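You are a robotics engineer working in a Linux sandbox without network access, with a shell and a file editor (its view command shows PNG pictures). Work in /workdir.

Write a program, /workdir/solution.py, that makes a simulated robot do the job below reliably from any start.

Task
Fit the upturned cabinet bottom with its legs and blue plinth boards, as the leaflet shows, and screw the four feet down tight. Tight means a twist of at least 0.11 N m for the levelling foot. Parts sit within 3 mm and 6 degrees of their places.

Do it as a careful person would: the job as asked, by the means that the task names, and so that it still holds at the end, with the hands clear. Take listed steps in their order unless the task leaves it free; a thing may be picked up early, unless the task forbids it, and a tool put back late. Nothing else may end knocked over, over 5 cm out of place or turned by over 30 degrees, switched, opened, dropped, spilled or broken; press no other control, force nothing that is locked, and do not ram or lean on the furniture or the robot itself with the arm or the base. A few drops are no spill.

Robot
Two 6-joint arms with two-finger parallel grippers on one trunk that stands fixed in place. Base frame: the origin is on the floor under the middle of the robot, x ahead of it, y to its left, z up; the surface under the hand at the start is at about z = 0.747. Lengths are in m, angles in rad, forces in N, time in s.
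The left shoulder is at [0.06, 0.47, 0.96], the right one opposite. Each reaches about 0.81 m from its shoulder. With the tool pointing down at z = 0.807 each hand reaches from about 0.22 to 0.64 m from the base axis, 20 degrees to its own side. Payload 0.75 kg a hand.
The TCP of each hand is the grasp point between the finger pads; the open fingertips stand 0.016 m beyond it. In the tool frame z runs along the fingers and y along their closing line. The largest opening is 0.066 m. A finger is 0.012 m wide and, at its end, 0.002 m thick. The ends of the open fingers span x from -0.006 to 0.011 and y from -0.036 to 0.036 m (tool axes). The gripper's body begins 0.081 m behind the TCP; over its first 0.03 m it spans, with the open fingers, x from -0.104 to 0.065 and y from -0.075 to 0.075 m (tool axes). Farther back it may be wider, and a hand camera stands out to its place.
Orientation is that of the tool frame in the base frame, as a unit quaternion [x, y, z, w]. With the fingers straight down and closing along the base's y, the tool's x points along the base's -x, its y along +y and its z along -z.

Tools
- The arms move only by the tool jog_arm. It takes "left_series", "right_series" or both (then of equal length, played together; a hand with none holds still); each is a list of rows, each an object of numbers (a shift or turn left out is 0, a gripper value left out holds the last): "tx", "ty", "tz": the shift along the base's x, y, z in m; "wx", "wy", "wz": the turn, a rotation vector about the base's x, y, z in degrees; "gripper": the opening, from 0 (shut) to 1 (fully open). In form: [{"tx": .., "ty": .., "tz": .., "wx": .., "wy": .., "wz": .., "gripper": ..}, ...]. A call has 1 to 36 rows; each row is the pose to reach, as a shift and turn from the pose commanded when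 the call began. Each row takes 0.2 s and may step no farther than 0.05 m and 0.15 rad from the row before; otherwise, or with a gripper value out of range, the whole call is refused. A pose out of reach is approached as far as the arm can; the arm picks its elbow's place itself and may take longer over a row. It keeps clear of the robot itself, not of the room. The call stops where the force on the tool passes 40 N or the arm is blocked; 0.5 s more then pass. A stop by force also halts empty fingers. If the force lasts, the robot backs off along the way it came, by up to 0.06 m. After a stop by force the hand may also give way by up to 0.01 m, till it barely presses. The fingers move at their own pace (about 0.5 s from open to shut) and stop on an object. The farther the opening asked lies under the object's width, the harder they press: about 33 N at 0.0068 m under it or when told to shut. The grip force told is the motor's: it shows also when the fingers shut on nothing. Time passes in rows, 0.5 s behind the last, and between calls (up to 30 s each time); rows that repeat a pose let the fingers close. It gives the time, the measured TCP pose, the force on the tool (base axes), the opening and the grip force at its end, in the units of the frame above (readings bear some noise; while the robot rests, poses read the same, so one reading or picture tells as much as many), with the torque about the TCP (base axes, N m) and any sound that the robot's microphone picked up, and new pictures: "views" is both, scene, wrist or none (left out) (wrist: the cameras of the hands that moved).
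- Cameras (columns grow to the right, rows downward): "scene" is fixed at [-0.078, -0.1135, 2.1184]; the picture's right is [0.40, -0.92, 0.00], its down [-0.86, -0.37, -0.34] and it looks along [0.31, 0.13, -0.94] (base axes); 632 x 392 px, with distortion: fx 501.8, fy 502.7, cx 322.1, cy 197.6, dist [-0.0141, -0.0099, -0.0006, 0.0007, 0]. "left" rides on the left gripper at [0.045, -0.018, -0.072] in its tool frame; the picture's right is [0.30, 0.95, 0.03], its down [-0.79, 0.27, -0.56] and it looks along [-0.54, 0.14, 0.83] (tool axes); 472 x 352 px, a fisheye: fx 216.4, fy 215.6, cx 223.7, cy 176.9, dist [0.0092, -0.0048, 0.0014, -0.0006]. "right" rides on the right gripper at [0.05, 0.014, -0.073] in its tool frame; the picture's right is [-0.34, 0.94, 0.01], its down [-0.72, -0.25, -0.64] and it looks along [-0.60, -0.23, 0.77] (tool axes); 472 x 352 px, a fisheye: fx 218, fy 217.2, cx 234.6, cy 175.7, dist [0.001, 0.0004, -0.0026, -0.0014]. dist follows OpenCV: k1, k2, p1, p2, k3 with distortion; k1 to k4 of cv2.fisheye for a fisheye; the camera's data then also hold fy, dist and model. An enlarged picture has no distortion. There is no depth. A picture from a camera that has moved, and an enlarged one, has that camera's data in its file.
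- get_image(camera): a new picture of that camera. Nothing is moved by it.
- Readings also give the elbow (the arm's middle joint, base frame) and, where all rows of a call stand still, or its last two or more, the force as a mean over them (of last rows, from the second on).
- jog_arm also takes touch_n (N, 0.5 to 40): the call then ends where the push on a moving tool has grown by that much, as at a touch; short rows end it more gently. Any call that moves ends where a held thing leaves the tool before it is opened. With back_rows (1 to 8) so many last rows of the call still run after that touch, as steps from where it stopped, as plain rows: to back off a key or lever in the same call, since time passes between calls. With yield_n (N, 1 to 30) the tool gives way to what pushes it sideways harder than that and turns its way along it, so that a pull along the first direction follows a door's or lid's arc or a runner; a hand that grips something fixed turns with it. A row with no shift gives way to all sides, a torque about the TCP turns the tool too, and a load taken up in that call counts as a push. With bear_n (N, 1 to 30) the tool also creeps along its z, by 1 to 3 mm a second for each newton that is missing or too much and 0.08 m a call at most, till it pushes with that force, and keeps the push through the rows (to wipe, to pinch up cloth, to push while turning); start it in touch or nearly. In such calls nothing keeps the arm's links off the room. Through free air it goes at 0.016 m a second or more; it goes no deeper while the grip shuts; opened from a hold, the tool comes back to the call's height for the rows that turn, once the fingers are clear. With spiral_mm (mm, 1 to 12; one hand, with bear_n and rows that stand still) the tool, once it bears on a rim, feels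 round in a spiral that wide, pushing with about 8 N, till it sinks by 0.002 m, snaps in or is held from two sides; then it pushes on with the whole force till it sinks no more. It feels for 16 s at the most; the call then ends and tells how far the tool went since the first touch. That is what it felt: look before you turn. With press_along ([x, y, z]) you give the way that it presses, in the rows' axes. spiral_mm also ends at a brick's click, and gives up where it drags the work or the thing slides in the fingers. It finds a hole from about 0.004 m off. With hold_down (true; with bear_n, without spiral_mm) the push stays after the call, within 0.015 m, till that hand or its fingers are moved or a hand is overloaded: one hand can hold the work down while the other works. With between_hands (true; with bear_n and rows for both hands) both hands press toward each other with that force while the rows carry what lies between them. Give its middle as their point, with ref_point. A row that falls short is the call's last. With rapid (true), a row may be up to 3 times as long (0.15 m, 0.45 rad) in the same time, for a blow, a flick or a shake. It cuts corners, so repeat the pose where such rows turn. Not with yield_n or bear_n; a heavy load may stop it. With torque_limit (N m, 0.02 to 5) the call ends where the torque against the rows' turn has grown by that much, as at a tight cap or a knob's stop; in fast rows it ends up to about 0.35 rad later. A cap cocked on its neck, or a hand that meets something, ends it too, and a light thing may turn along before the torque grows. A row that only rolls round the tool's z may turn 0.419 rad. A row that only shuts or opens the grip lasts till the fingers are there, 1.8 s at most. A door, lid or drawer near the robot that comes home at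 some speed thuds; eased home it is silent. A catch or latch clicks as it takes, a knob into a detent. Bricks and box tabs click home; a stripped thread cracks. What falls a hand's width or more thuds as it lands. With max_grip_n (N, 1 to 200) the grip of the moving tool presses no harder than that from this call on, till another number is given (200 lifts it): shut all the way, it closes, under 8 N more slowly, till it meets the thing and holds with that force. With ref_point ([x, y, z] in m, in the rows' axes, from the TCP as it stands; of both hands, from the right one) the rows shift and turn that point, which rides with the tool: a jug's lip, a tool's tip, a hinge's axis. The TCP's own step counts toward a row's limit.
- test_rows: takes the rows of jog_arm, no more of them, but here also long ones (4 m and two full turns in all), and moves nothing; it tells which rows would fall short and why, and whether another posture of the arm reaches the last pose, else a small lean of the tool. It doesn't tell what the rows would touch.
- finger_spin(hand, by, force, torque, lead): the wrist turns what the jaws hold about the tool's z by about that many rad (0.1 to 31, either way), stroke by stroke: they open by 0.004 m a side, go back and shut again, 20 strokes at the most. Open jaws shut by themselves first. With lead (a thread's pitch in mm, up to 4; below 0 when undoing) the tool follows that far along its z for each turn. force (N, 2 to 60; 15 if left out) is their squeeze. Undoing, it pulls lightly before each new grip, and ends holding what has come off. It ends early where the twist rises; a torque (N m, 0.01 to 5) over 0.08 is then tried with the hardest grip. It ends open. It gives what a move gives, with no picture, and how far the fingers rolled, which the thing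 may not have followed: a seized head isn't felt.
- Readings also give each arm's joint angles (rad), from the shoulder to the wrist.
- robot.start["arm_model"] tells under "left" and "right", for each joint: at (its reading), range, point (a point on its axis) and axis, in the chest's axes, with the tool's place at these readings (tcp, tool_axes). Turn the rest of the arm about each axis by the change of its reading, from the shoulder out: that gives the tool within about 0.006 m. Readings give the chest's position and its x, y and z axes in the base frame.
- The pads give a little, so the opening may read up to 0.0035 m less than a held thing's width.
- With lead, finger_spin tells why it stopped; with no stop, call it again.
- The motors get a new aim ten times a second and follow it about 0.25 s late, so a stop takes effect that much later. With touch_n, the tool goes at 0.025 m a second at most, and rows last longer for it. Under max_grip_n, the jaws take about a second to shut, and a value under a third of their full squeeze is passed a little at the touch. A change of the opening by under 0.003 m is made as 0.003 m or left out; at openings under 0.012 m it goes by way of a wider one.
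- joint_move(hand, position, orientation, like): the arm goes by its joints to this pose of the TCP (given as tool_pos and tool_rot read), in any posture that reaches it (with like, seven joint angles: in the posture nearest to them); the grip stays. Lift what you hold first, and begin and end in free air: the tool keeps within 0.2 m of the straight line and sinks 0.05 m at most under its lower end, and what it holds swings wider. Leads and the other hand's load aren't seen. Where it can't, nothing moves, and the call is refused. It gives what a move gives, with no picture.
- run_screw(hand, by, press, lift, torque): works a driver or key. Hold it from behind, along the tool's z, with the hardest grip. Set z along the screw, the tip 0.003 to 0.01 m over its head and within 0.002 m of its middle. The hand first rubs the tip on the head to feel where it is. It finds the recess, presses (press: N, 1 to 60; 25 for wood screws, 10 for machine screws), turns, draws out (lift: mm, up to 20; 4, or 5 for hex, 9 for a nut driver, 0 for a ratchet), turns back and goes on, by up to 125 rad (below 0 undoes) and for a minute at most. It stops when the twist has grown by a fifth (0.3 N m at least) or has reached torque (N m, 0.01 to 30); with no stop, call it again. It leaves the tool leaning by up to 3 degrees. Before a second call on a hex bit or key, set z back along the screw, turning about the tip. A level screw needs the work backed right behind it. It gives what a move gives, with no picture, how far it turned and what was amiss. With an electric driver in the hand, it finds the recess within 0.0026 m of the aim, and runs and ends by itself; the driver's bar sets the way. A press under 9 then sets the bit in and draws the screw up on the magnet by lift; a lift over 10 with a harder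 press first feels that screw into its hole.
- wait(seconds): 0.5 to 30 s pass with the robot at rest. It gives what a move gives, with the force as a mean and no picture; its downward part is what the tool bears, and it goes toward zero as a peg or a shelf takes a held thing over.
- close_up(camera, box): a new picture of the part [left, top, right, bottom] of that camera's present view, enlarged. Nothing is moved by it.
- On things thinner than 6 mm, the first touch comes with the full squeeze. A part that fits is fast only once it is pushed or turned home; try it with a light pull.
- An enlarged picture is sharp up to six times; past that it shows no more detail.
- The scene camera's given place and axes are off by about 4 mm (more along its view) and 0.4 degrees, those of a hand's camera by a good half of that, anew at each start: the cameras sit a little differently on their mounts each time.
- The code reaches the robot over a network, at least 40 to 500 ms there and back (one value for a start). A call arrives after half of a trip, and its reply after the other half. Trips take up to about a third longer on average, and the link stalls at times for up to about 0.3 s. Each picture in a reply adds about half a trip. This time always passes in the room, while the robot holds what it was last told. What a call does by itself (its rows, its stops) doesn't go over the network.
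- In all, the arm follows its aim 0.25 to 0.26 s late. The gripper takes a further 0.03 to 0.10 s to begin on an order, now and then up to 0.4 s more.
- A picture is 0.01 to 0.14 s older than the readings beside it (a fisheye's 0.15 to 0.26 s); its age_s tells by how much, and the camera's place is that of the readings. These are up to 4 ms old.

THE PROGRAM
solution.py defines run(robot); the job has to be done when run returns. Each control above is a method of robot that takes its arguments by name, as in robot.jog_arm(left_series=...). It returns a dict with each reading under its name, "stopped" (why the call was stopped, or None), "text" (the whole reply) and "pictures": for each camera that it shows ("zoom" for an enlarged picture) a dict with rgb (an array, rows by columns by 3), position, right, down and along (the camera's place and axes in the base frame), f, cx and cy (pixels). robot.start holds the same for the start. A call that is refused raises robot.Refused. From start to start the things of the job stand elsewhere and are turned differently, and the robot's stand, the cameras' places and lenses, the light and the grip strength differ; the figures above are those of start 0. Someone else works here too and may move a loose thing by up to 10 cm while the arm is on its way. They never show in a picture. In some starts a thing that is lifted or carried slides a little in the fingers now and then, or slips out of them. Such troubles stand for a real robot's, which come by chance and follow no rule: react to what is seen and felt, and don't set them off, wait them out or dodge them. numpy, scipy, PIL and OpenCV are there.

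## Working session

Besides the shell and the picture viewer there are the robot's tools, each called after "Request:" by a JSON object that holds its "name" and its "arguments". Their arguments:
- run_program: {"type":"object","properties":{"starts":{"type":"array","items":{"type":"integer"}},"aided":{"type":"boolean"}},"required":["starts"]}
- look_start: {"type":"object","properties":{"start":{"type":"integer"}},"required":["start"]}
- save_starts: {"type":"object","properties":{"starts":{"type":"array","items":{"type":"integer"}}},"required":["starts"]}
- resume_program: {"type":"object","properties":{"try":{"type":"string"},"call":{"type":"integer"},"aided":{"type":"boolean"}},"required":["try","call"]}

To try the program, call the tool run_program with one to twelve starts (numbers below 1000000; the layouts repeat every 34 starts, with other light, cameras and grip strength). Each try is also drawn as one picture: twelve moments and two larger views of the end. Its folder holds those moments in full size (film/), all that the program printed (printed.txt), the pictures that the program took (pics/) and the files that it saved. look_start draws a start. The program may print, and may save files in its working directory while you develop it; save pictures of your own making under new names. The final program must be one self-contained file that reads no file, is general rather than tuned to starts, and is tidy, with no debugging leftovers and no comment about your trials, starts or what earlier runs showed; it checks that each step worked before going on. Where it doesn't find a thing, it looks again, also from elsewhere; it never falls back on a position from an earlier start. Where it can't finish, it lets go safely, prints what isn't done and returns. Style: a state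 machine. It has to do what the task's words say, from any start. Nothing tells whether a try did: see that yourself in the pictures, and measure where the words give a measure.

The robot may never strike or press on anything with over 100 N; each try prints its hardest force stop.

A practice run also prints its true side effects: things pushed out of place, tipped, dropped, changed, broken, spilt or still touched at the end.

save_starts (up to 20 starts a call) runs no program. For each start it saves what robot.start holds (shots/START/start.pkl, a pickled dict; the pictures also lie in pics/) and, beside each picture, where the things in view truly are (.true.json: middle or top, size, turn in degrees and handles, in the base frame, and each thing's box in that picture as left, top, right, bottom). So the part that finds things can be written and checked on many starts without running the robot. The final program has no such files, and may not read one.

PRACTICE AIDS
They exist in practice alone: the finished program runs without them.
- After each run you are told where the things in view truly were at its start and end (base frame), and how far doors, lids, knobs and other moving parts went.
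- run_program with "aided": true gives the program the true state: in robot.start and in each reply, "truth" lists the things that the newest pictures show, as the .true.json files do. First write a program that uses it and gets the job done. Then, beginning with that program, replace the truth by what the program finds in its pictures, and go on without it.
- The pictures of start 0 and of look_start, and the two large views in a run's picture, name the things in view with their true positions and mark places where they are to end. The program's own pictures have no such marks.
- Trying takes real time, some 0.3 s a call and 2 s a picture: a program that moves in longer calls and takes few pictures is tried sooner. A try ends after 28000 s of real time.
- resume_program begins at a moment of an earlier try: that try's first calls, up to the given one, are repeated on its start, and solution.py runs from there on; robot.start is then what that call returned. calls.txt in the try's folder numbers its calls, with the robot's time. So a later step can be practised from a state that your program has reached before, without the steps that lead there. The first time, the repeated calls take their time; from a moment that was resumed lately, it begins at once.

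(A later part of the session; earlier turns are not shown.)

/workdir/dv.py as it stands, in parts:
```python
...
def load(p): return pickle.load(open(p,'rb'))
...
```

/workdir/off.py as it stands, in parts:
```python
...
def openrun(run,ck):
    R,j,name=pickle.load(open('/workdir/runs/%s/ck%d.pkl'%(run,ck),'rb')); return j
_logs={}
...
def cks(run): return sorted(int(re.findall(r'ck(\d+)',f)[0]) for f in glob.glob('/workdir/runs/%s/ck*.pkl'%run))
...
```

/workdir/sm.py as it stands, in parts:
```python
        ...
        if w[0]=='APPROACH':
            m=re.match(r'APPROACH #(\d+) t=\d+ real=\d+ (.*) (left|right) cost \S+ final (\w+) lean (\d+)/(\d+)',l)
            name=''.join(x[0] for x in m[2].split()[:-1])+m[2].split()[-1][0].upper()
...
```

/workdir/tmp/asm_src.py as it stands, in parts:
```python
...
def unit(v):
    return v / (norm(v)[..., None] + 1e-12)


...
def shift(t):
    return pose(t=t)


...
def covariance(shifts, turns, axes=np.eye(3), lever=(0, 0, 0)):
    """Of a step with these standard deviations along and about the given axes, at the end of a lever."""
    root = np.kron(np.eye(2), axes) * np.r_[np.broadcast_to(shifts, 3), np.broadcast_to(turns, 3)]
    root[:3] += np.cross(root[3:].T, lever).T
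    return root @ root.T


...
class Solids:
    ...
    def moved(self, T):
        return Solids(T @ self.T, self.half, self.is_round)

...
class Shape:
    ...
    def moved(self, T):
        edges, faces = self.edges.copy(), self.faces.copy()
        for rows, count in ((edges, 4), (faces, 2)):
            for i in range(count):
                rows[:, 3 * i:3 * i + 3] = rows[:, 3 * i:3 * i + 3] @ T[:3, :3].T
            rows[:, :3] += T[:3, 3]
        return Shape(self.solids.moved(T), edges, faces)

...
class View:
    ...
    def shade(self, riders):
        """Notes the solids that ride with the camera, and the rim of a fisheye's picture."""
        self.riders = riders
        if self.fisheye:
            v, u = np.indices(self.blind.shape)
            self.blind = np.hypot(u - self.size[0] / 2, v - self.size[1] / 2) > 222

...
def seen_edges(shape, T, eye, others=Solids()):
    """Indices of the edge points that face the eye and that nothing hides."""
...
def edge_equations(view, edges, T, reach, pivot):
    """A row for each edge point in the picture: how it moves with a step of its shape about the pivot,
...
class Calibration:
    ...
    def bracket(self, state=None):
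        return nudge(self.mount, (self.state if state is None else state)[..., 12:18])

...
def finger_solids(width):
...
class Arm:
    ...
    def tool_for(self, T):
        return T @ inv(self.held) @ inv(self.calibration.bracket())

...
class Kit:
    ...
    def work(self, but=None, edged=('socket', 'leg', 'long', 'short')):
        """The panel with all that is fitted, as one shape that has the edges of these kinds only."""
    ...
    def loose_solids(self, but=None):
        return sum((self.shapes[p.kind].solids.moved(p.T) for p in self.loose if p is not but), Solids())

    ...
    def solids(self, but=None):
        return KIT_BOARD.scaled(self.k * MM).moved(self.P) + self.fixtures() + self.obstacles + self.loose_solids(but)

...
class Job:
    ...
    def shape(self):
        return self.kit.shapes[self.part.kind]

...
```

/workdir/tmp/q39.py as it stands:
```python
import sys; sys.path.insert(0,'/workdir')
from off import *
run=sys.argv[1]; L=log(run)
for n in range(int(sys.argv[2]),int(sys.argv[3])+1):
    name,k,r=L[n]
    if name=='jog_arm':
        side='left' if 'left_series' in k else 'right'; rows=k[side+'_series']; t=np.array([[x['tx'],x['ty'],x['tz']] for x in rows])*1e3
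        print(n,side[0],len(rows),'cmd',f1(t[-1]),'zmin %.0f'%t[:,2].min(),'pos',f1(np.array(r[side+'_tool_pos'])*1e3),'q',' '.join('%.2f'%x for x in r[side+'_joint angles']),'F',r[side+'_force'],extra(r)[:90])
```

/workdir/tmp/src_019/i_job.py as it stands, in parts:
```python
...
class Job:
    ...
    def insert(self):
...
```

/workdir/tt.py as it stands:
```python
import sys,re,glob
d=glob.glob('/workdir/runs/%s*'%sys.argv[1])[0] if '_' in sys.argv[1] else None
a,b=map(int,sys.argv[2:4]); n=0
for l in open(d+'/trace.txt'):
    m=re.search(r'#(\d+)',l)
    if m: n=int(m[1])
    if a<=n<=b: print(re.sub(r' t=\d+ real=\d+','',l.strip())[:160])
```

```bash
cd /workdir && python tt.py 041_start60 324 345 | cut -c1-170; python tmp/q39.py 041_start60 330 342; python tt.py 041_start66 487 590 | cut -c1-200
```

```text
see work 0.74 579 [-0.7 0.2 -0.8 0.0 0.1 0.1] #324
see socket 0.79 358 [0.2 0.9 2.2 0.1 -0.1 0.2] #324
see socket 0.55 386 [-0.1 0.6 0.7 0.8 0.0 0.1] #324
misfit [-0.5 0.7 0.4 0.2 0.2 -0.0] True
CHOOSE #324
APPROACH #324 near right socket left cost 12.2 final False lean 45/45 at [571.6 -28.7 777.0]
see socket 0.79 163 [-1.7 0.7 -1.0 -0.2 0.4 -3.4] #326
see socket 0.71 163 [0.1 -0.1 -0.1 -0.1 -0.0 -0.2] #326
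see socket 0.70 166 [0.3 0.4 1.0 0.5 -0.8 0.5] #328
see socket 0.63 164 [-0.2 0.2 0.1 0.1 0.1 -0.1] #328
GRASP #328
grip 0.0 -> 35.1 F [-11.2 9.8 3.6] [1.9 -0.5 0.8 0.2 -0.6 -0.5]
CARRY #330
!! #332 stopped in row 7 (left hand): the force on the tool passed its limit at 40 N (the readings are from after the stop); the commanded pose is now the mea
!! #333 stopped in row 6 (left hand): the force on the tool passed its limit at 40 N (the readings are from after the stop); the commanded pose is now the mea
see socket 0.52 194 [0.6 -1.4 -0.6 -6.4 -2.9 0.3] #335
see socket 0.55 199 [0.5 -1.8 -0.9 -6.5 -3.3 1.3] #335
see socket 0.57 193 [-0.1 -0.0 -0.2 4.3 1.7 0.2] #335
see socket 0.29 119 [-0.7 0.8 0.6 0.0 -0.2 -0.1] #335
see socket 0.43 187 [-0.5 0.3 2.5 3.7 2.0 0.0] #335
see socket 0.31 105 [-2.1 3.0 -10.5 -2.9 -1.3 0.1] #335
see work 0.13 48 [0.7 1.8 -0.1 0.1 -0.0 0.0] #335
see work 0.20 45 [-2.9 3.1 -3.4 0.4 0.5 -0.1] #335
SET_DOWN #335
!! #336 heard: thud, thud
hover 15.0 [-30.2 14.0 26.2 -2.1 3.0 -3.4] F [-8.2 -0.9 16.8] #336
press 2 to -8.0 [-30.3 18.4 31.7 -1.1 3.2 -3.0] F [-9.7 -4.3 10.2] load 9.0 #337
press 5 to -8.0 [-30.3 18.4 31.7 -1.1 3.2 -3.0] F [-9.7 -4.3 10.2] load 9.0 #337
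STOW #337
CARRY #337
!! #338 heard: thud, thud, thud, thud
see socket 0.18 198 [-8.0 -1.9 -5.4 -0.1 0.4 0.0] #341
see socket 0.31 186 [-14.2 -7.4 -1.6 -2.6 8.1 3.9] #341
see socket 0.16 200 [-7.7 -3.8 -8.6 -2.2 7.8 0.5] #341
see socket 0.21 202 [-13.5 -5.5 -2.3 2.1 -7.4 0.3] #341
see socket 0.21 137 [10.4 1.4 9.3 0.1 -0.6 0.4] #341
see socket 0.30 138 [-10.0 -1.8 -10.3 0.9 -6.2 0.7] #341
see work 0.21 624 [1.7 -1.3 1.2 0.0 -0.3 -0.1] #341
see work 0.23 603 [1.0 -3.6 2.0 -0.0 -0.1 -0.7] #341
see work 0.30 569 [5.5 -4.8 0.5 0.1 0.1 -2.3] #341
SET_DOWN #341
hover 15.0 [-0.5 0.7 15.6 -0.0 0.3 -0.5] F [1.1 -1.4 2.2] #342
330 l 2 cmd [0.0 0.0 0.0] zmin 0 pos [567.2 -23.2 790.3] q 0.70 1.12 0.00 0.80 0.47 0.55 -0.80 F [-11.2, 9.8, 3.6] 
331 l 5 cmd [0.8 -0.4 54.8] zmin 19 pos [559.7 -20.1 790.7] q 0.71 1.10 0.00 0.81 0.42 0.61 -0.75 F [24.1, -20.4, -16.6] 
332 l 36 cmd [-150.8 77.7 82.4] zmin -25 pos [543.7 -10.3 792.6] q 0.72 1.08 0.00 0.78 0.33 0.76 -0.68 F [-0.7, 3.0, 1.9] stopped in row 7 (left hand): the force on the tool passed its limit at 40 N (the readings
333 l 36 cmd [-124.4 67.5 126.8] zmin 25 pos [531.4 0.0 794.5] q 0.72 1.08 0.00 0.75 0.27 0.90 -0.63 F [-1.8, 2.5, 2.2] stopped in row 6 (left hand): the force on the tool passed its limit at 40 N (the readings
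336 l 18 cmd [-162.6 94.0 0.5] zmin 0 pos [355.3 59.7 826.5] q 1.18 0.56 0.00 1.77 -1.07 0.72 1.83 F [-8.2, -0.9, 16.8] heard: thud, thud
337 l 2 cmd [0.3 -1.3 18.4] zmin 18 pos [351.5 60.0 831.9] q 1.18 0.54 0.00 1.77 -1.02 0.72 1.79 F [-9.7, -4.3, 10.2] 
338 l 5 cmd [-17.8 -29.3 53.3] zmin 19 pos [354.1 62.4 862.9] q 1.18 0.47 0.00 1.77 -0.98 0.77 1.73 F [-0.2, 0.4, -4.4] heard: thud, thud, thud, thud
339 l 20 cmd [17.3 160.0 -60.9] zmin -61 pos [373.8 216.6 821.2] q 0.98 0.38 0.00 2.13 -1.12 0.73 2.04 F [1.5, -1.1, 3.6] 
342 l 6 cmd [0.3 -0.5 -5.0] zmin -5 pos [373.5 215.6 816.8] q 0.98 0.39 0.00 2.14 -1.16 0.71 2.07 F [1.1, -1.4, 2.2] 
see work 0.70 745 [0.0 0.6 0.2 -0.0 -0.1 -0.1] #487
see long 0.72 342 [-0.0 -0.6 0.7 -0.1 -0.4 -0.3] #487
misfit [-0.7 0.8 0.4 0.2 -0.2 -0.3] True
CHOOSE #487
APPROACH #487 left short board right cost 3.0 final False lean 0/0 at [478.2 -175.3 795.5]
see short 0.89 94 [2.8 3.1 -0.6 -0.3 0.1 0.9] #492
see short 0.79 94 [-0.2 -0.1 0.9 -0.0 -0.0 0.0] #496
GRASP #496
grip 0.0 -> 11.0 F [-0.6 -1.6 2.2] [0.7 0.3 1.4 0.1 -0.3 0.0]
CARRY #498
!! #500 stopped in row 1 (right hand): the held thing left the tool; the commanded pose is now the measured one
INSPECT #500
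!! #501 heard: thud, thud
see work 0.65 71 [0.2 1.2 0.5 0.1 -0.0 0.0] #502
see work 0.83 38 [0.1 0.2 0.1 0.0 -0.0 -0.0] #504
see work 0.58 1775 [1.2 -0.3 0.7 0.0 -0.0 -0.3] #506
found {'short': 1} short 7.7 (477,-191,775) t88
CHOOSE #506
APPROACH #506 left short board right cost 3.0 final False lean 1/0 at [314.5 -184.0 798.5]
see short 0.93 94 [0.3 -0.4 -3.6 0.1 -0.2 -0.8] #508
see short 0.90 94 [-1.1 -0.3 -0.1 -0.0 0.5 -0.1] #510
GRASP #510
grip 0.0 -> 11.0 F [-0.3 1.1 0.8] [-0.0 -0.6 -1.4 -0.2 0.0 0.2]
CARRY #512
see short 0.81 183 [0.4 0.3 0.3 0.1 0.2 0.0] #516
see work 0.62 125 [-0.8 0.4 -0.1 0.0 0.0 0.1] #516
SET_DOWN #516
hover 6.0 [0.2 -0.1 6.2 -0.2 -0.2 -0.1] F [0.8 1.5 1.8] #517
press 2 to -8.0 [-1.3 0.8 2.4 0.1 0.3 0.1] F [-1.2 -1.1 9.4] load 3.3 #519
RELEASE #519
grip 20.9 -> 21.0 F [-1.1 -1.9 0.4]
CHOOSE #522
APPROACH #522 left short board left cost -1.0 final True lean 0/0 at [249.0 -39.3 795.5]
see short 0.98 94 [-1.9 0.6 -1.5 0.1 -0.2 -0.2] #527
see short 0.93 94 [0.1 -0.4 1.6 -0.4 0.1 -0.0] #530
GRASP #530
grip 0.0 -> 11.0 F [-1.6 3.7 1.4] [-0.5 0.6 -1.8 0.2 0.2 -0.0]
CARRY #532
see short 0.86 182 [-0.1 0.2 -0.0 -0.1 -0.1 0.1] #536
see work 0.65 1314 [0.2 0.9 -0.3 -0.2 0.0 -0.3] #536
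ENTER #536
hover 77.4 [-0.3 0.0 77.8 0.1 -0.0 -0.2] F [0.1 -0.4 1.3] #537
see short 0.85 182 [-0.0 -0.0 -0.3 0.0 0.1 -0.0] #539
see work 0.67 1127 [-0.2 -0.1 -0.2 -0.2 0.0 0.1] #539
see long 0.77 158 [0.1 0.7 0.0 -0.0 -0.1 -0.1] #539
see long 0.73 195 [0.9 -0.1 0.0 -0.0 0.0 0.0] #539
opening [0.3 -0.6 0.0 -0.0 0.0 -0.3] pinch -0.8
hover 78.4 [-0.8 -0.7 78.8 -0.4 0.3 0.1] F [-0.1 -1.2 1.9] #540
press 4 to 69.4 [0.1 1.6 67.7 0.4 0.0 -0.2] F [-0.3 0.6 1.0] load 0.0 #543
eased -1 0.4 [0.4 -0.4 65.0 0.2 0.2 0.1] F [7.3 -3.6 -1.6]
press 4 to 62.4 [0.2 1.0 62.1 0.2 0.1 -0.0] F [1.0 -0.9 1.6] load 0.7 #547
see short 0.82 182 [-0.6 0.0 0.1 -0.0 -0.3 -0.1] #549
see work 0.67 917 [-0.1 -0.3 -0.5 -0.2 -0.1 0.1] #549
SEAT #549
press 4 to 0.0 [-0.3 1.1 0.2 0.1 0.0 0.2] F [1.1 -1.0 7.2] load 5.3 #568
RELEASE #568
grip 20.9 -> 21.0 F [1.1 -0.1 -1.5]
VERIFY #571
see work 0.62 813 [-0.0 -0.0 -0.2 -0.2 0.1 0.1] #573
see short 0.92 184 [0.7 0.1 0.0 -0.2 -0.6 -0.2] #573
misfit [-0.2 0.5 0.5 -0.3 -0.4 -0.3] True
CHOOSE #573
HUNT #573
INSPECT #573
see work 0.79 279 [0.4 -0.7 -0.2 -0.0 0.0 -0.2] #575
see work 0.73 844 [-0.9 0.4 0.9 -0.0 0.0 -0.0] #577
see work 0.69 1246 [0.6 -1.0 1.6 -0.3 -0.0 0.3] #579
found {'short': 1} short 2.2 (517,107,793) t0
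CHOOSE #579
APPROACH #579 right short board left cost 9.7 final False lean 8/8 at [517.2 107.8 793.3]
see short 0.87 44 [-4.8 0.4 -1.7 -0.1 -0.4 0.5] #581
see short 0.00 0 [-0.0 -0.0 0.0 0.0 0.0 0.0] #584
see short 0.00 0 [-0.0 -0.0 0.0 0.0 0.0 0.0] #584
INSPECT #584
see work 0.70 802 [-0.1 0.8 0.4 -0.0 0.1 -0.0] #586
see work 0.73 1514 [-0.5 -0.1 0.9 -0.1 -0.1 -0.0] #588
see work 0.71 1140 [0.1 -0.7 1.5 -0.1 -0.1 0.2] #590
```

```bash
cd /workdir && python tt.py 041_start62 380 400 | cut -c1-200; grep -h -B6 "left the\|leaves\|slipped\|has left" runs/0[34]*/trace.txt | grep -h "APPROACH\|!!" | cut -c1-140 | head -40
```

```text
see work 0.72 1285 [-0.1 0.9 0.3 -0.2 0.1 -0.0] #380
see long 0.76 559 [-0.4 -0.9 0.7 -0.3 0.3 -0.1] #380
misfit [-1.3 0.5 1.1 0.0 0.5 -0.2] True
CHOOSE #380
APPROACH #380 left short board right cost 3.0 final False lean 0/0 at [458.6 -207.2 793.3]
see short 0.79 147 [-0.9 -0.1 1.3 -0.2 0.1 1.4] #385
see short 0.78 154 [-0.1 -0.6 1.4 0.0 0.5 -0.1] #388
GRASP #388
grip 0.0 -> 10.7 F [-0.2 -0.2 2.5] [-1.2 1.2 0.0 0.2 0.2 0.3]
CARRY #390
!! #391 stopped in row 5 (right hand): the held thing left the tool; the commanded pose is now the measured one
INSPECT #391
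see work 0.66 108 [-1.7 0.6 -0.2 0.0 0.2 0.1] #393
see work 0.65 131 [-0.7 -0.1 -0.1 -0.0 0.1 -0.0] #395
see work 0.58 1734 [-0.3 -0.9 0.7 -0.1 -0.2 -0.2] #397
found {'short': 1} short 6.8 (458,-207,793) t0
CHOOSE #397
APPROACH #397 left short board right cost 3.0 final False lean 0/0 at [458.8 -207.7 793.6]
see short 0.79 146 [0.8 0.4 1.6 -0.1 0.2 0.6] #399
     !! #391 stopped in row 5 (right hand): the held thing left the tool; the commanded pose is now the measured one
APPROACH #397 t=745 real=1027 left short board right cost 3.0 final False lean 1/0 at [446.2 -274.6 794.1]
     !! #405 stopped in row 5 (right hand): the held thing left the tool; the commanded pose is now the measured one
APPROACH #444 t=726 real=950 far long board left cost 0.2 final True lean 1/0 at [335.0 480.3 793.7]
     !! #452 stopped in row 3 (left hand): the held thing left the tool; the commanded pose is now the measured one
     !! #1473 stopped in row 4 (left hand): the held thing left the tool; the commanded pose is now the measured one
APPROACH #380 t=630 real=951 left short board right cost 3.0 final False lean 0/0 at [458.6 -207.2 793.3]
     !! #391 stopped in row 5 (right hand): the held thing left the tool; the commanded pose is now the measured one
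APPROACH #487 t=781 real=1170 left short board right cost 3.0 final False lean 0/0 at [478.2 -175.3 795.5]
     !! #500 stopped in row 1 (right hand): the held thing left the tool; the commanded pose is now the measured one
```

```bash
cd /workdir && ls runs/041_start66 | grep -v "^s[0-9]\|^ck" ; ls runs/041_start66/pics | tail -60 | tr '\n' ' '; cat tmp/pp.py; grep -n "DIM = " -A10 src/b_shapes.py
```

```text
asm_src.py
calls.txt
film
film.png
pics
printed.txt
solution.py
trace.txt
517_zoom.json 517_zoom.png 530_left.json 530_left.png 531_zoom.json 531_zoom.png 536_zoom.json 536_zoom.png 540_zoom.json 540_zoom.png 546_right.json 546_right.png 549_right.json 549_right.png 551_right.json 551_right.png 553_zoom.json 553_zoom.png 555_zoom.json 555_zoom.png 560_right.json 560_right.png 561_zoom.json 561_zoom.png 573_zoom.json 573_zoom.png 576_zoom.json 576_zoom.png 581_left.json 581_left.png 582_zoom.json 582_zoom.png 584_left.json 584_left.png 585_zoom.json 585_zoom.png 594_left.json 594_left.png 595_zoom.json 595_zoom.png 619_left.json 619_left.png 620_zoom.json 620_zoom.png 622_left.json 622_left.png 624_left.json 624_left.png 626_left.json 626_left.png 629_zoom.json 629_zoom.png 632_zoom.json 632_zoom.png 634_left.json 634_left.png 636_left.json 636_left.png 638_left.json 638_left.png import sys,glob
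from PIL import Image,ImageDraw
run,cols,h=sys.argv[1],int(sys.argv[2]),int(sys.argv[3]); ims=[]
for n in sys.argv[4:]:
    im=Image.open(glob.glob('/workdir/runs/%s/pics/%03d_*.png'%(run,int(n)))[0]).convert('RGB'); im=im.resize((int(im.width*h/im.height),h),Image.LANCZOS); ImageDraw.Draw(im).text((4,4),n,fill=(255,0,0)); ims.append(im)
w=max(i.width for i in ims); W=Image.new('RGB',(w*cols,h*((len(ims)-1)//cols+1)))
for i,im in enumerate(ims): W.paste(im,(i%cols*w,i//cols*h))
W.save('/workdir/tmp/m.png')
8:DIM = dict(
9-    panel_x=135.15, panel_y=88.2, panel_z=16.0, leg_x=75.0, leg_y=38.15, dowel_x=16.0, hole_r=3.93,
10-    flange_x=22.95, flange_y=19.98, flange_z=3.8, cup=16.8, cup_in=13.46, cup_z=26.0, floor_z=4.0,
11-    dowel_r=3.6, dowel_z=10.0,
12-    leg=12.88, leg_z=69.85, bore_r=8.3,
13-    foot_r=21.03, lobe=0.62, foot_z=11.8, disc_r=14.73, stem_r=7.0, stem_z=14.1,
14-    long_x=126.75, board=5.98, board_z=69.7, groove_x=112.1, groove=6.5, groove_y=2.1,
15-    collar_y=30.08, collar=17.18, collar_in=13.91, collar_low=37.9, collar_high=49.6,
16-    short_x=64.95)
17-LOBES = 14
18-
```

```bash
cd /workdir && python tmp/pp.py 041_start66 3 440 536 540 546 549 551 553; ls runs/041_start66/film
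```

```text
00_0s.png
01_39s.png
02_112s.png
03_141s.png
04_178s.png
05_223s.png
06_310s.png
07_393s.png
08_486s.png
09_599s.png
10_873s.png
11_986s.png
```

View /workdir/tmp/m.png

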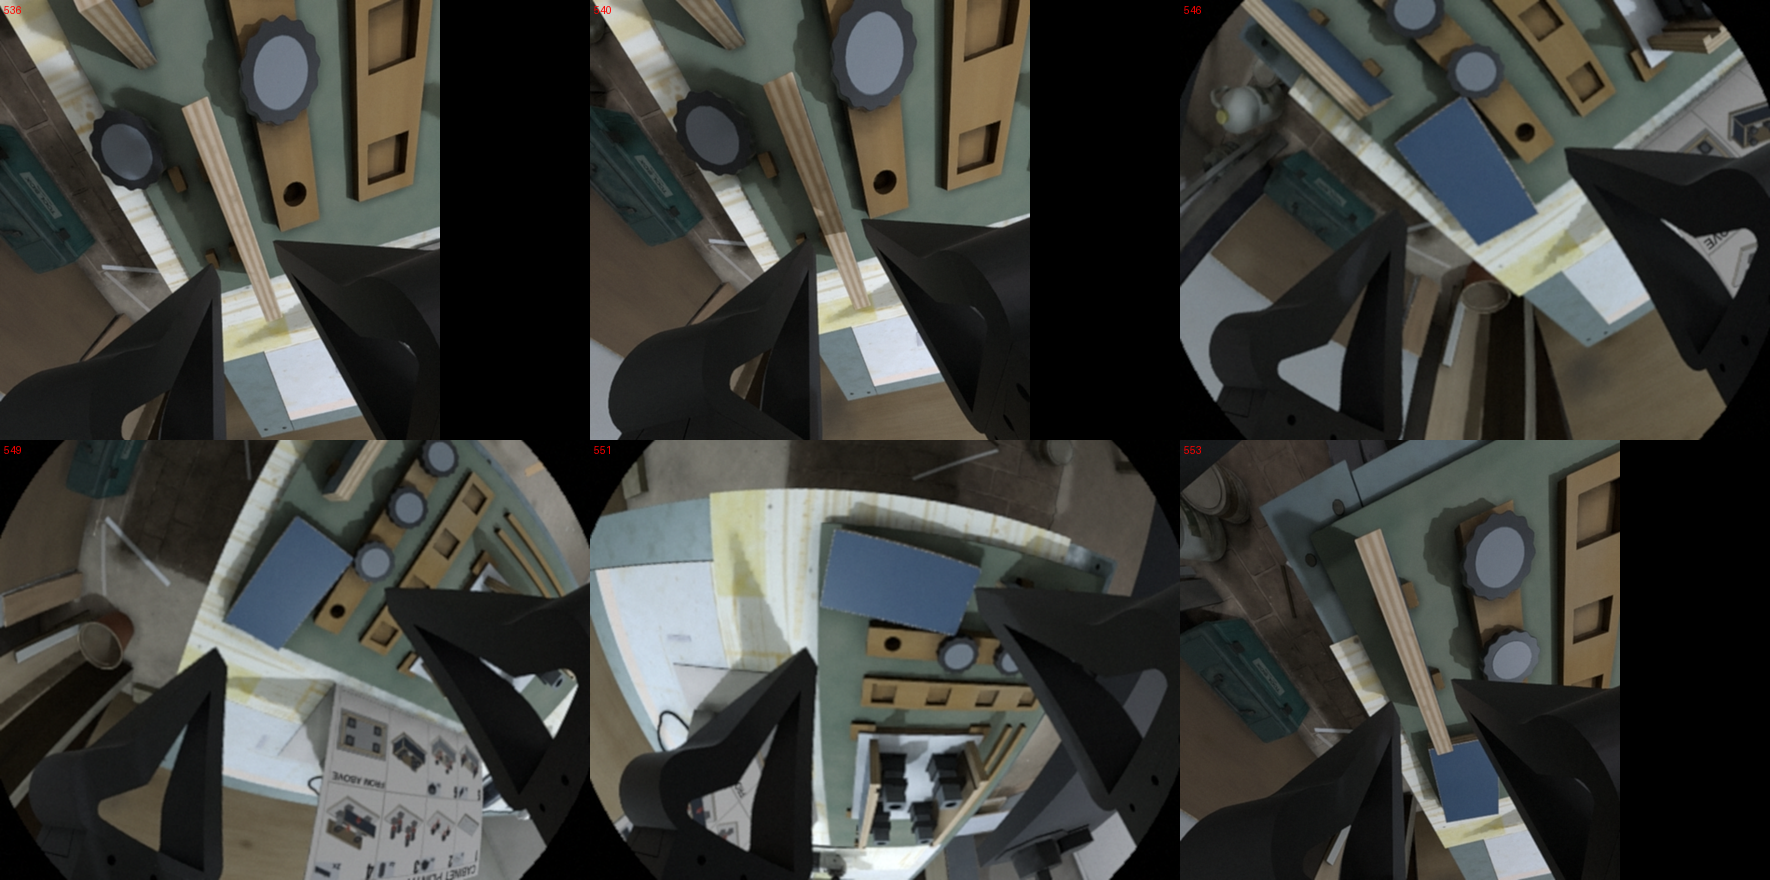

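View /workdir/runs/041_start66/film.png

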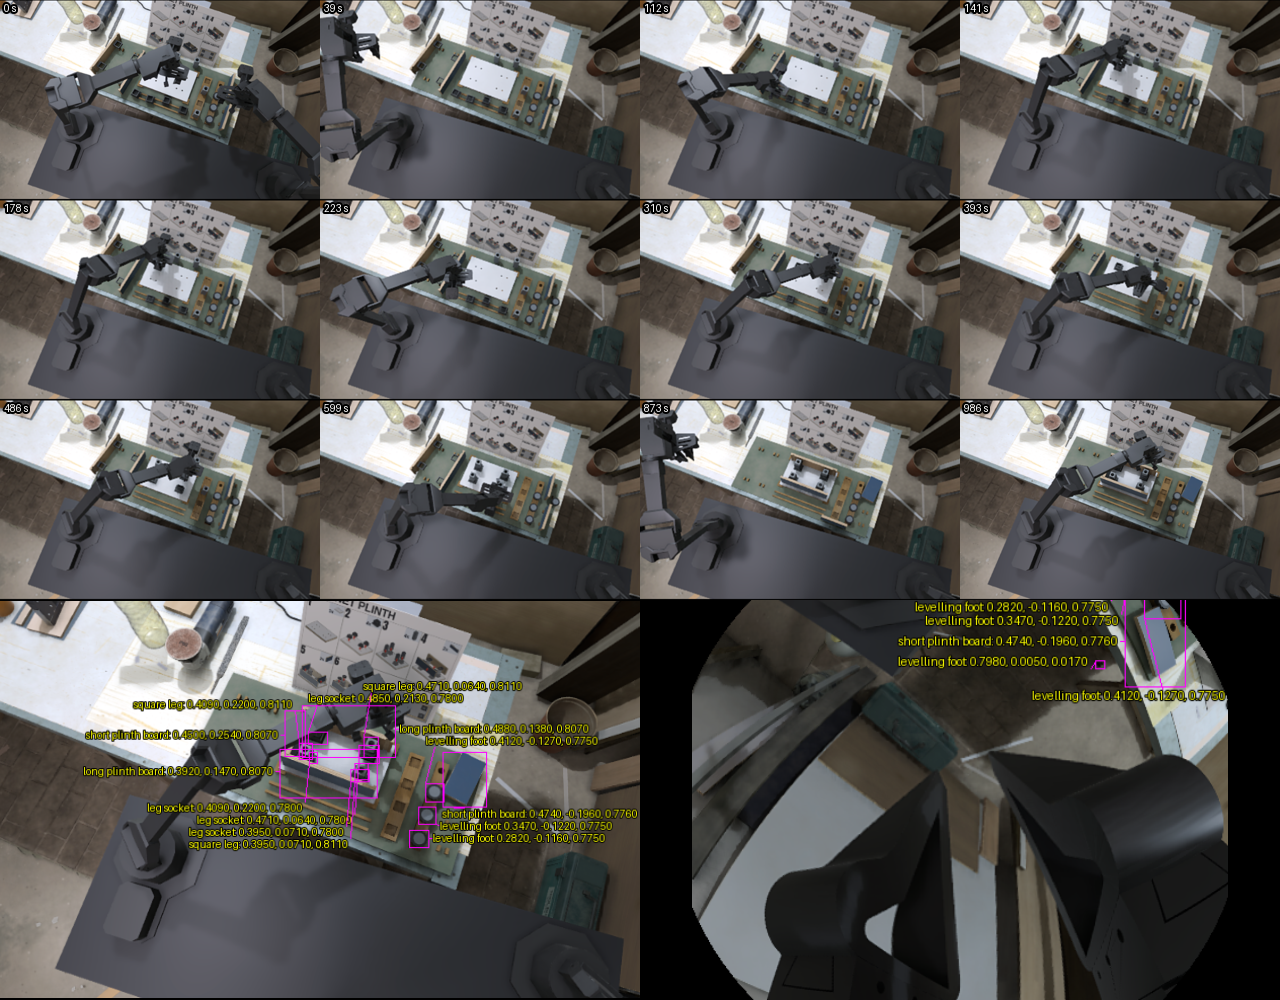

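```bash
cd /workdir && cat runs/03[3-9]*/trace.txt runs/04*/trace.txt | grep '!!' | sed -E 's/#[0-9]+//; s/[0-9]+(\.[0-9]+)?/N/g; s/left|right/S/g' | cut -c1-150 | sort | uniq -c | sort -rn | head -20; for d in runs/03[6-9]* runs/04*; do [ -f $d/trace.txt ] && awk -v d=$d '/^[A-Z]/{s=$1" "$2} /force on the tool|blocked/{print d, s}' $d/trace.txt; done | head -30; cat tmp/ed.py; cat devlog.py
```

```text
    185      !!  stopped in row N (S hand): the torque grew by the amount asked; the commanded pose is now the measured one
      6      !! elbow N
      6      !!  stopped in row N (S hand): the held thing S the tool; the commanded pose is now the measured one
      5      !!  S hand out of reach, approached as far as the arm can: row N (row N: the arm is stretched; short by N m and N rad)
      4      !!  S hand out of reach, approached as far as the arm can: row N (row N: joint N at its end (N is at the shoulder); short by N m and N rad)
      2      !!  stopped in row N (S hand): the force on the tool passed its limit at N N (the readings are from after the stop); the commanded pose is now th
      2      !!  heard: thud, thud, thud, thud
      2      !!  heard: thud, thud
      2      !!  S hand out of reach, approached as far as the arm can: row N (row N: the arm would meet the robot's body; short by N m and N rad)
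runs/041_start60 CARRY #330
runs/041_start60 CARRY #330
def sub(f,a,b,n=1):
    f='/workdir/'+f; s=open(f).read(); assert s.count(a)>=1,(f,a); open(f,'w').write(s.replace(a,b) if n==0 else s.replace(a,b,n))
def between(f,a,b,new):
    f='/workdir/'+f; s=open(f).read(); i=s.index(a); k=s.index(b,i+1) if b else len(s); open(f,'w').write(s[:i]+new+s[k:])
import pickle,glob,sys,types,os,time
def build():
    src=''.join(open(f).read() for f in sorted(glob.glob('/workdir/src/[a-z]_*.py')))
    open('asm_src.py','w').write(src)
    m=types.ModuleType('asm'); sys.modules['asm']=m
    exec(compile(src,os.path.abspath('asm_src.py'),'exec'),m.__dict__); return m
class Logged:
    """robot wrapper: counts calls, keeps replies, survives pickling"""
    real=None
    def __init__(s,robot): Logged.real=robot; s.start=robot.start; s.Refused=robot.Refused; s.n=0; s.log=[]; s.truth=robot.start.get('truth')
    def __getstate__(s): return {'n':s.n}
    def __setstate__(s,d): s.__dict__.update(d); s.log=[]; s.start=Logged.real.start if Logged.real else None; s.Refused=Logged.real.Refused if Logged.real else Exception; s.truth=None
    def __getattr__(s,name):
        if name.startswith('__'): raise AttributeError(name)
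        def f(**k):
            r=getattr(Logged.real,name)(**k); s.n+=1
            s.log.append((s.n,name,k,r)); s.truth=r.get('truth',s.truth)
            return r
        return f
    def save(s):
        for i in range(0,len(s.log),100): pickle.dump(s.log[i:i+100],open('log%02d.pkl'%(i//100),'wb'))
def checkpoint(obj,n): pickle.dump(obj,open(f'ck{n}.pkl','wb'))
```

```bash
cd /workdir && cat > tmp/q62.py <<'E'
import sys; sys.path.insert(0,'/workdir')
from off import *
for run in sys.argv[1:]:
    seen=set()
    for c in cks(run):
        R,j,name=pickle.load(open('/workdir/runs/%s/ck%d.pkl'%(run,c),'rb'))
        if name!='enter' or j.slot.name in seen: continue
        if j.slot.kind!='socket': break
        seen.add(j.slot.name); a=j.arm; work=j.kit.work(); o=[]
        for side,h in ((0,18),(0,30),(0,50),(0,70),(0,100),(-30,28),(-40,50),(30,50)):
            G_=shift(h*MM*Z+side*MM*unit(a.T[:3,0]*[1,1,0]))@j.move.goal; v=a.lens; v.T=a.tool_for(G_)@a.calibration.bracket()
            v.shade(finger_solids(a.width).moved(inv(a.calibration.bracket())))
            e=work.edges[seen_edges(work,j.kit.P,v.eye,j.shape.solids.moved(G_)+j.kit.loose_solids(j.part)+v.fingers)]
            rows=edge_equations(v,e,j.kit.P,2,j.move.goal[:3,3]); J=rows[:,:6]
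            C=np.linalg.inv(J.T@J/16+np.linalg.inv(covariance(5*MM,0.02)))
            o.append('%d/%d:%d %.1f'%(side,h,len(rows),np.sqrt(np.linalg.eigvalsh(C[:2,:2])[-1])*1e3))
        print(run,j.slot.name[:10],' | '.join(o))
E
python tmp/q62.py 041_start60 041_start66 041_start23 041_start50 041_start62
```

```text
041_start60 far left s 0/18:61 1.0 | 0/30:75 1.0 | 0/50:107 1.0 | 0/70:132 0.7 | 0/100:172 0.7 | -30/28:97 0.6 | -40/50:121 0.6 | 30/50:122 0.7
041_start60 far right  0/18:197 1.3 | 0/30:245 1.4 | 0/50:296 0.8 | 0/70:333 0.7 | 0/100:366 0.7 | -30/28:274 0.5 | -40/50:298 0.5 | 30/50:241 0.6
041_start60 near left  0/18:373 0.4 | 0/30:396 0.4 | 0/50:425 0.4 | 0/70:493 0.4 | 0/100:482 0.4 | -30/28:425 0.4 | -40/50:441 0.4 | 30/50:352 0.6
041_start66 far left s 0/18:35 1.7 | 0/30:40 1.7 | 0/50:60 1.3 | 0/70:98 0.8 | 0/100:131 0.8 | -30/28:79 0.7 | -40/50:94 0.8 | 30/50:82 0.8
041_start66 far right  0/18:267 1.7 | 0/30:272 1.6 | 0/50:323 0.9 | 0/70:347 0.8 | 0/100:357 0.8 | -30/28:300 0.6 | -40/50:297 0.6 | 30/50:322 0.6
041_start66 near left  0/18:233 0.6 | 0/30:211 0.6 | 0/50:201 0.6 | 0/70:233 0.6 | 0/100:214 0.7 | -30/28:166 0.5 | -40/50:140 0.6 | 30/50:283 0.7
041_start66 near right 0/18:187 0.7 | 0/30:199 0.8 | 0/50:254 0.7 | 0/70:269 0.7 | 0/100:281 0.7 | -30/28:252 0.5 | -40/50:297 0.5 | 30/50:211 1.1
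041_start23 far left s 0/18:77 0.8 | 0/30:86 0.8 | 0/50:113 0.8 | 0/70:142 0.7 | 0/100:178 0.7 | -30/28:92 0.7 | -40/50:124 0.7 | 30/50:144 0.7
041_start23 far right  0/18:86 2.6 | 0/30:133 0.9 | 0/50:187 0.8 | 0/70:206 0.8 | 0/100:224 0.8 | -30/28:98 0.7 | -40/50:96 1.1 | 30/50:256 0.8
041_start23 near left  0/18:270 0.5 | 0/30:259 0.5 | 0/50:267 0.6 | 0/70:221 0.7 | 0/100:206 0.8 | -30/28:239 0.4 | -40/50:245 0.6 | 30/50:317 0.7
041_start23 near right 0/18:495 0.4 | 0/30:535 0.3 | 0/50:601 0.3 | 0/70:634 0.4 | 0/100:536 0.4 | -30/28:533 0.3 | -40/50:520 0.4 | 30/50:531 0.4
041_start50 far left s 0/18:88 0.8 | 0/30:104 0.9 | 0/50:154 0.7 | 0/70:166 0.7 | 0/100:166 0.8 | -30/28:112 0.7 | -40/50:113 0.7 | 30/50:143 0.6
041_start50 far right  0/18:251 0.6 | 0/30:293 0.6 | 0/50:352 0.6 | 0/70:367 0.6 | 0/100:363 0.7 | -30/28:300 0.4 | -40/50:374 0.5 | 30/50:292 0.8
041_start50 near left  0/18:355 0.5 | 0/30:338 0.5 | 0/50:337 0.5 | 0/70:346 0.5 | 0/100:326 0.6 | -30/28:338 0.4 | -40/50:303 0.5 | 30/50:340 0.7
041_start50 near right 0/18:426 0.5 | 0/30:411 0.5 | 0/50:395 0.5 | 0/70:461 0.6 | 0/100:548 0.6 | -30/28:360 0.5 | -40/50:453 0.6 | 30/50:394 0.7
041_start62 far left s 0/18:103 0.7 | 0/30:120 0.7 | 0/50:137 0.8 | 0/70:180 0.6 | 0/100:228 0.6 | -30/28:111 0.6 | -40/50:145 0.6 | 30/50:160 0.6
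041_start62 far right  0/18:212 0.8 | 0/30:241 0.8 | 0/50:290 0.6 | 0/70:342 0.6 | 0/100:376 0.6 | -30/28:202 0.5 | -40/50:228 0.5 | 30/50:263 0.6
041_start62 near left  0/18:348 0.4 | 0/30:337 0.5 | 0/50:335 0.5 | 0/70:341 0.5 | 0/100:319 0.6 | -30/28:345 0.4 | -40/50:316 0.5 | 30/50:328 0.6
041_start62 near right 0/18:187 0.7 | 0/30:199 0.7 | 0/50:251 0.7 | 0/70:267 0.7 | 0/100:272 0.7 | -30/28:254 0.5 | -40/50:296 0.4 | 30/50:185 1.0
```

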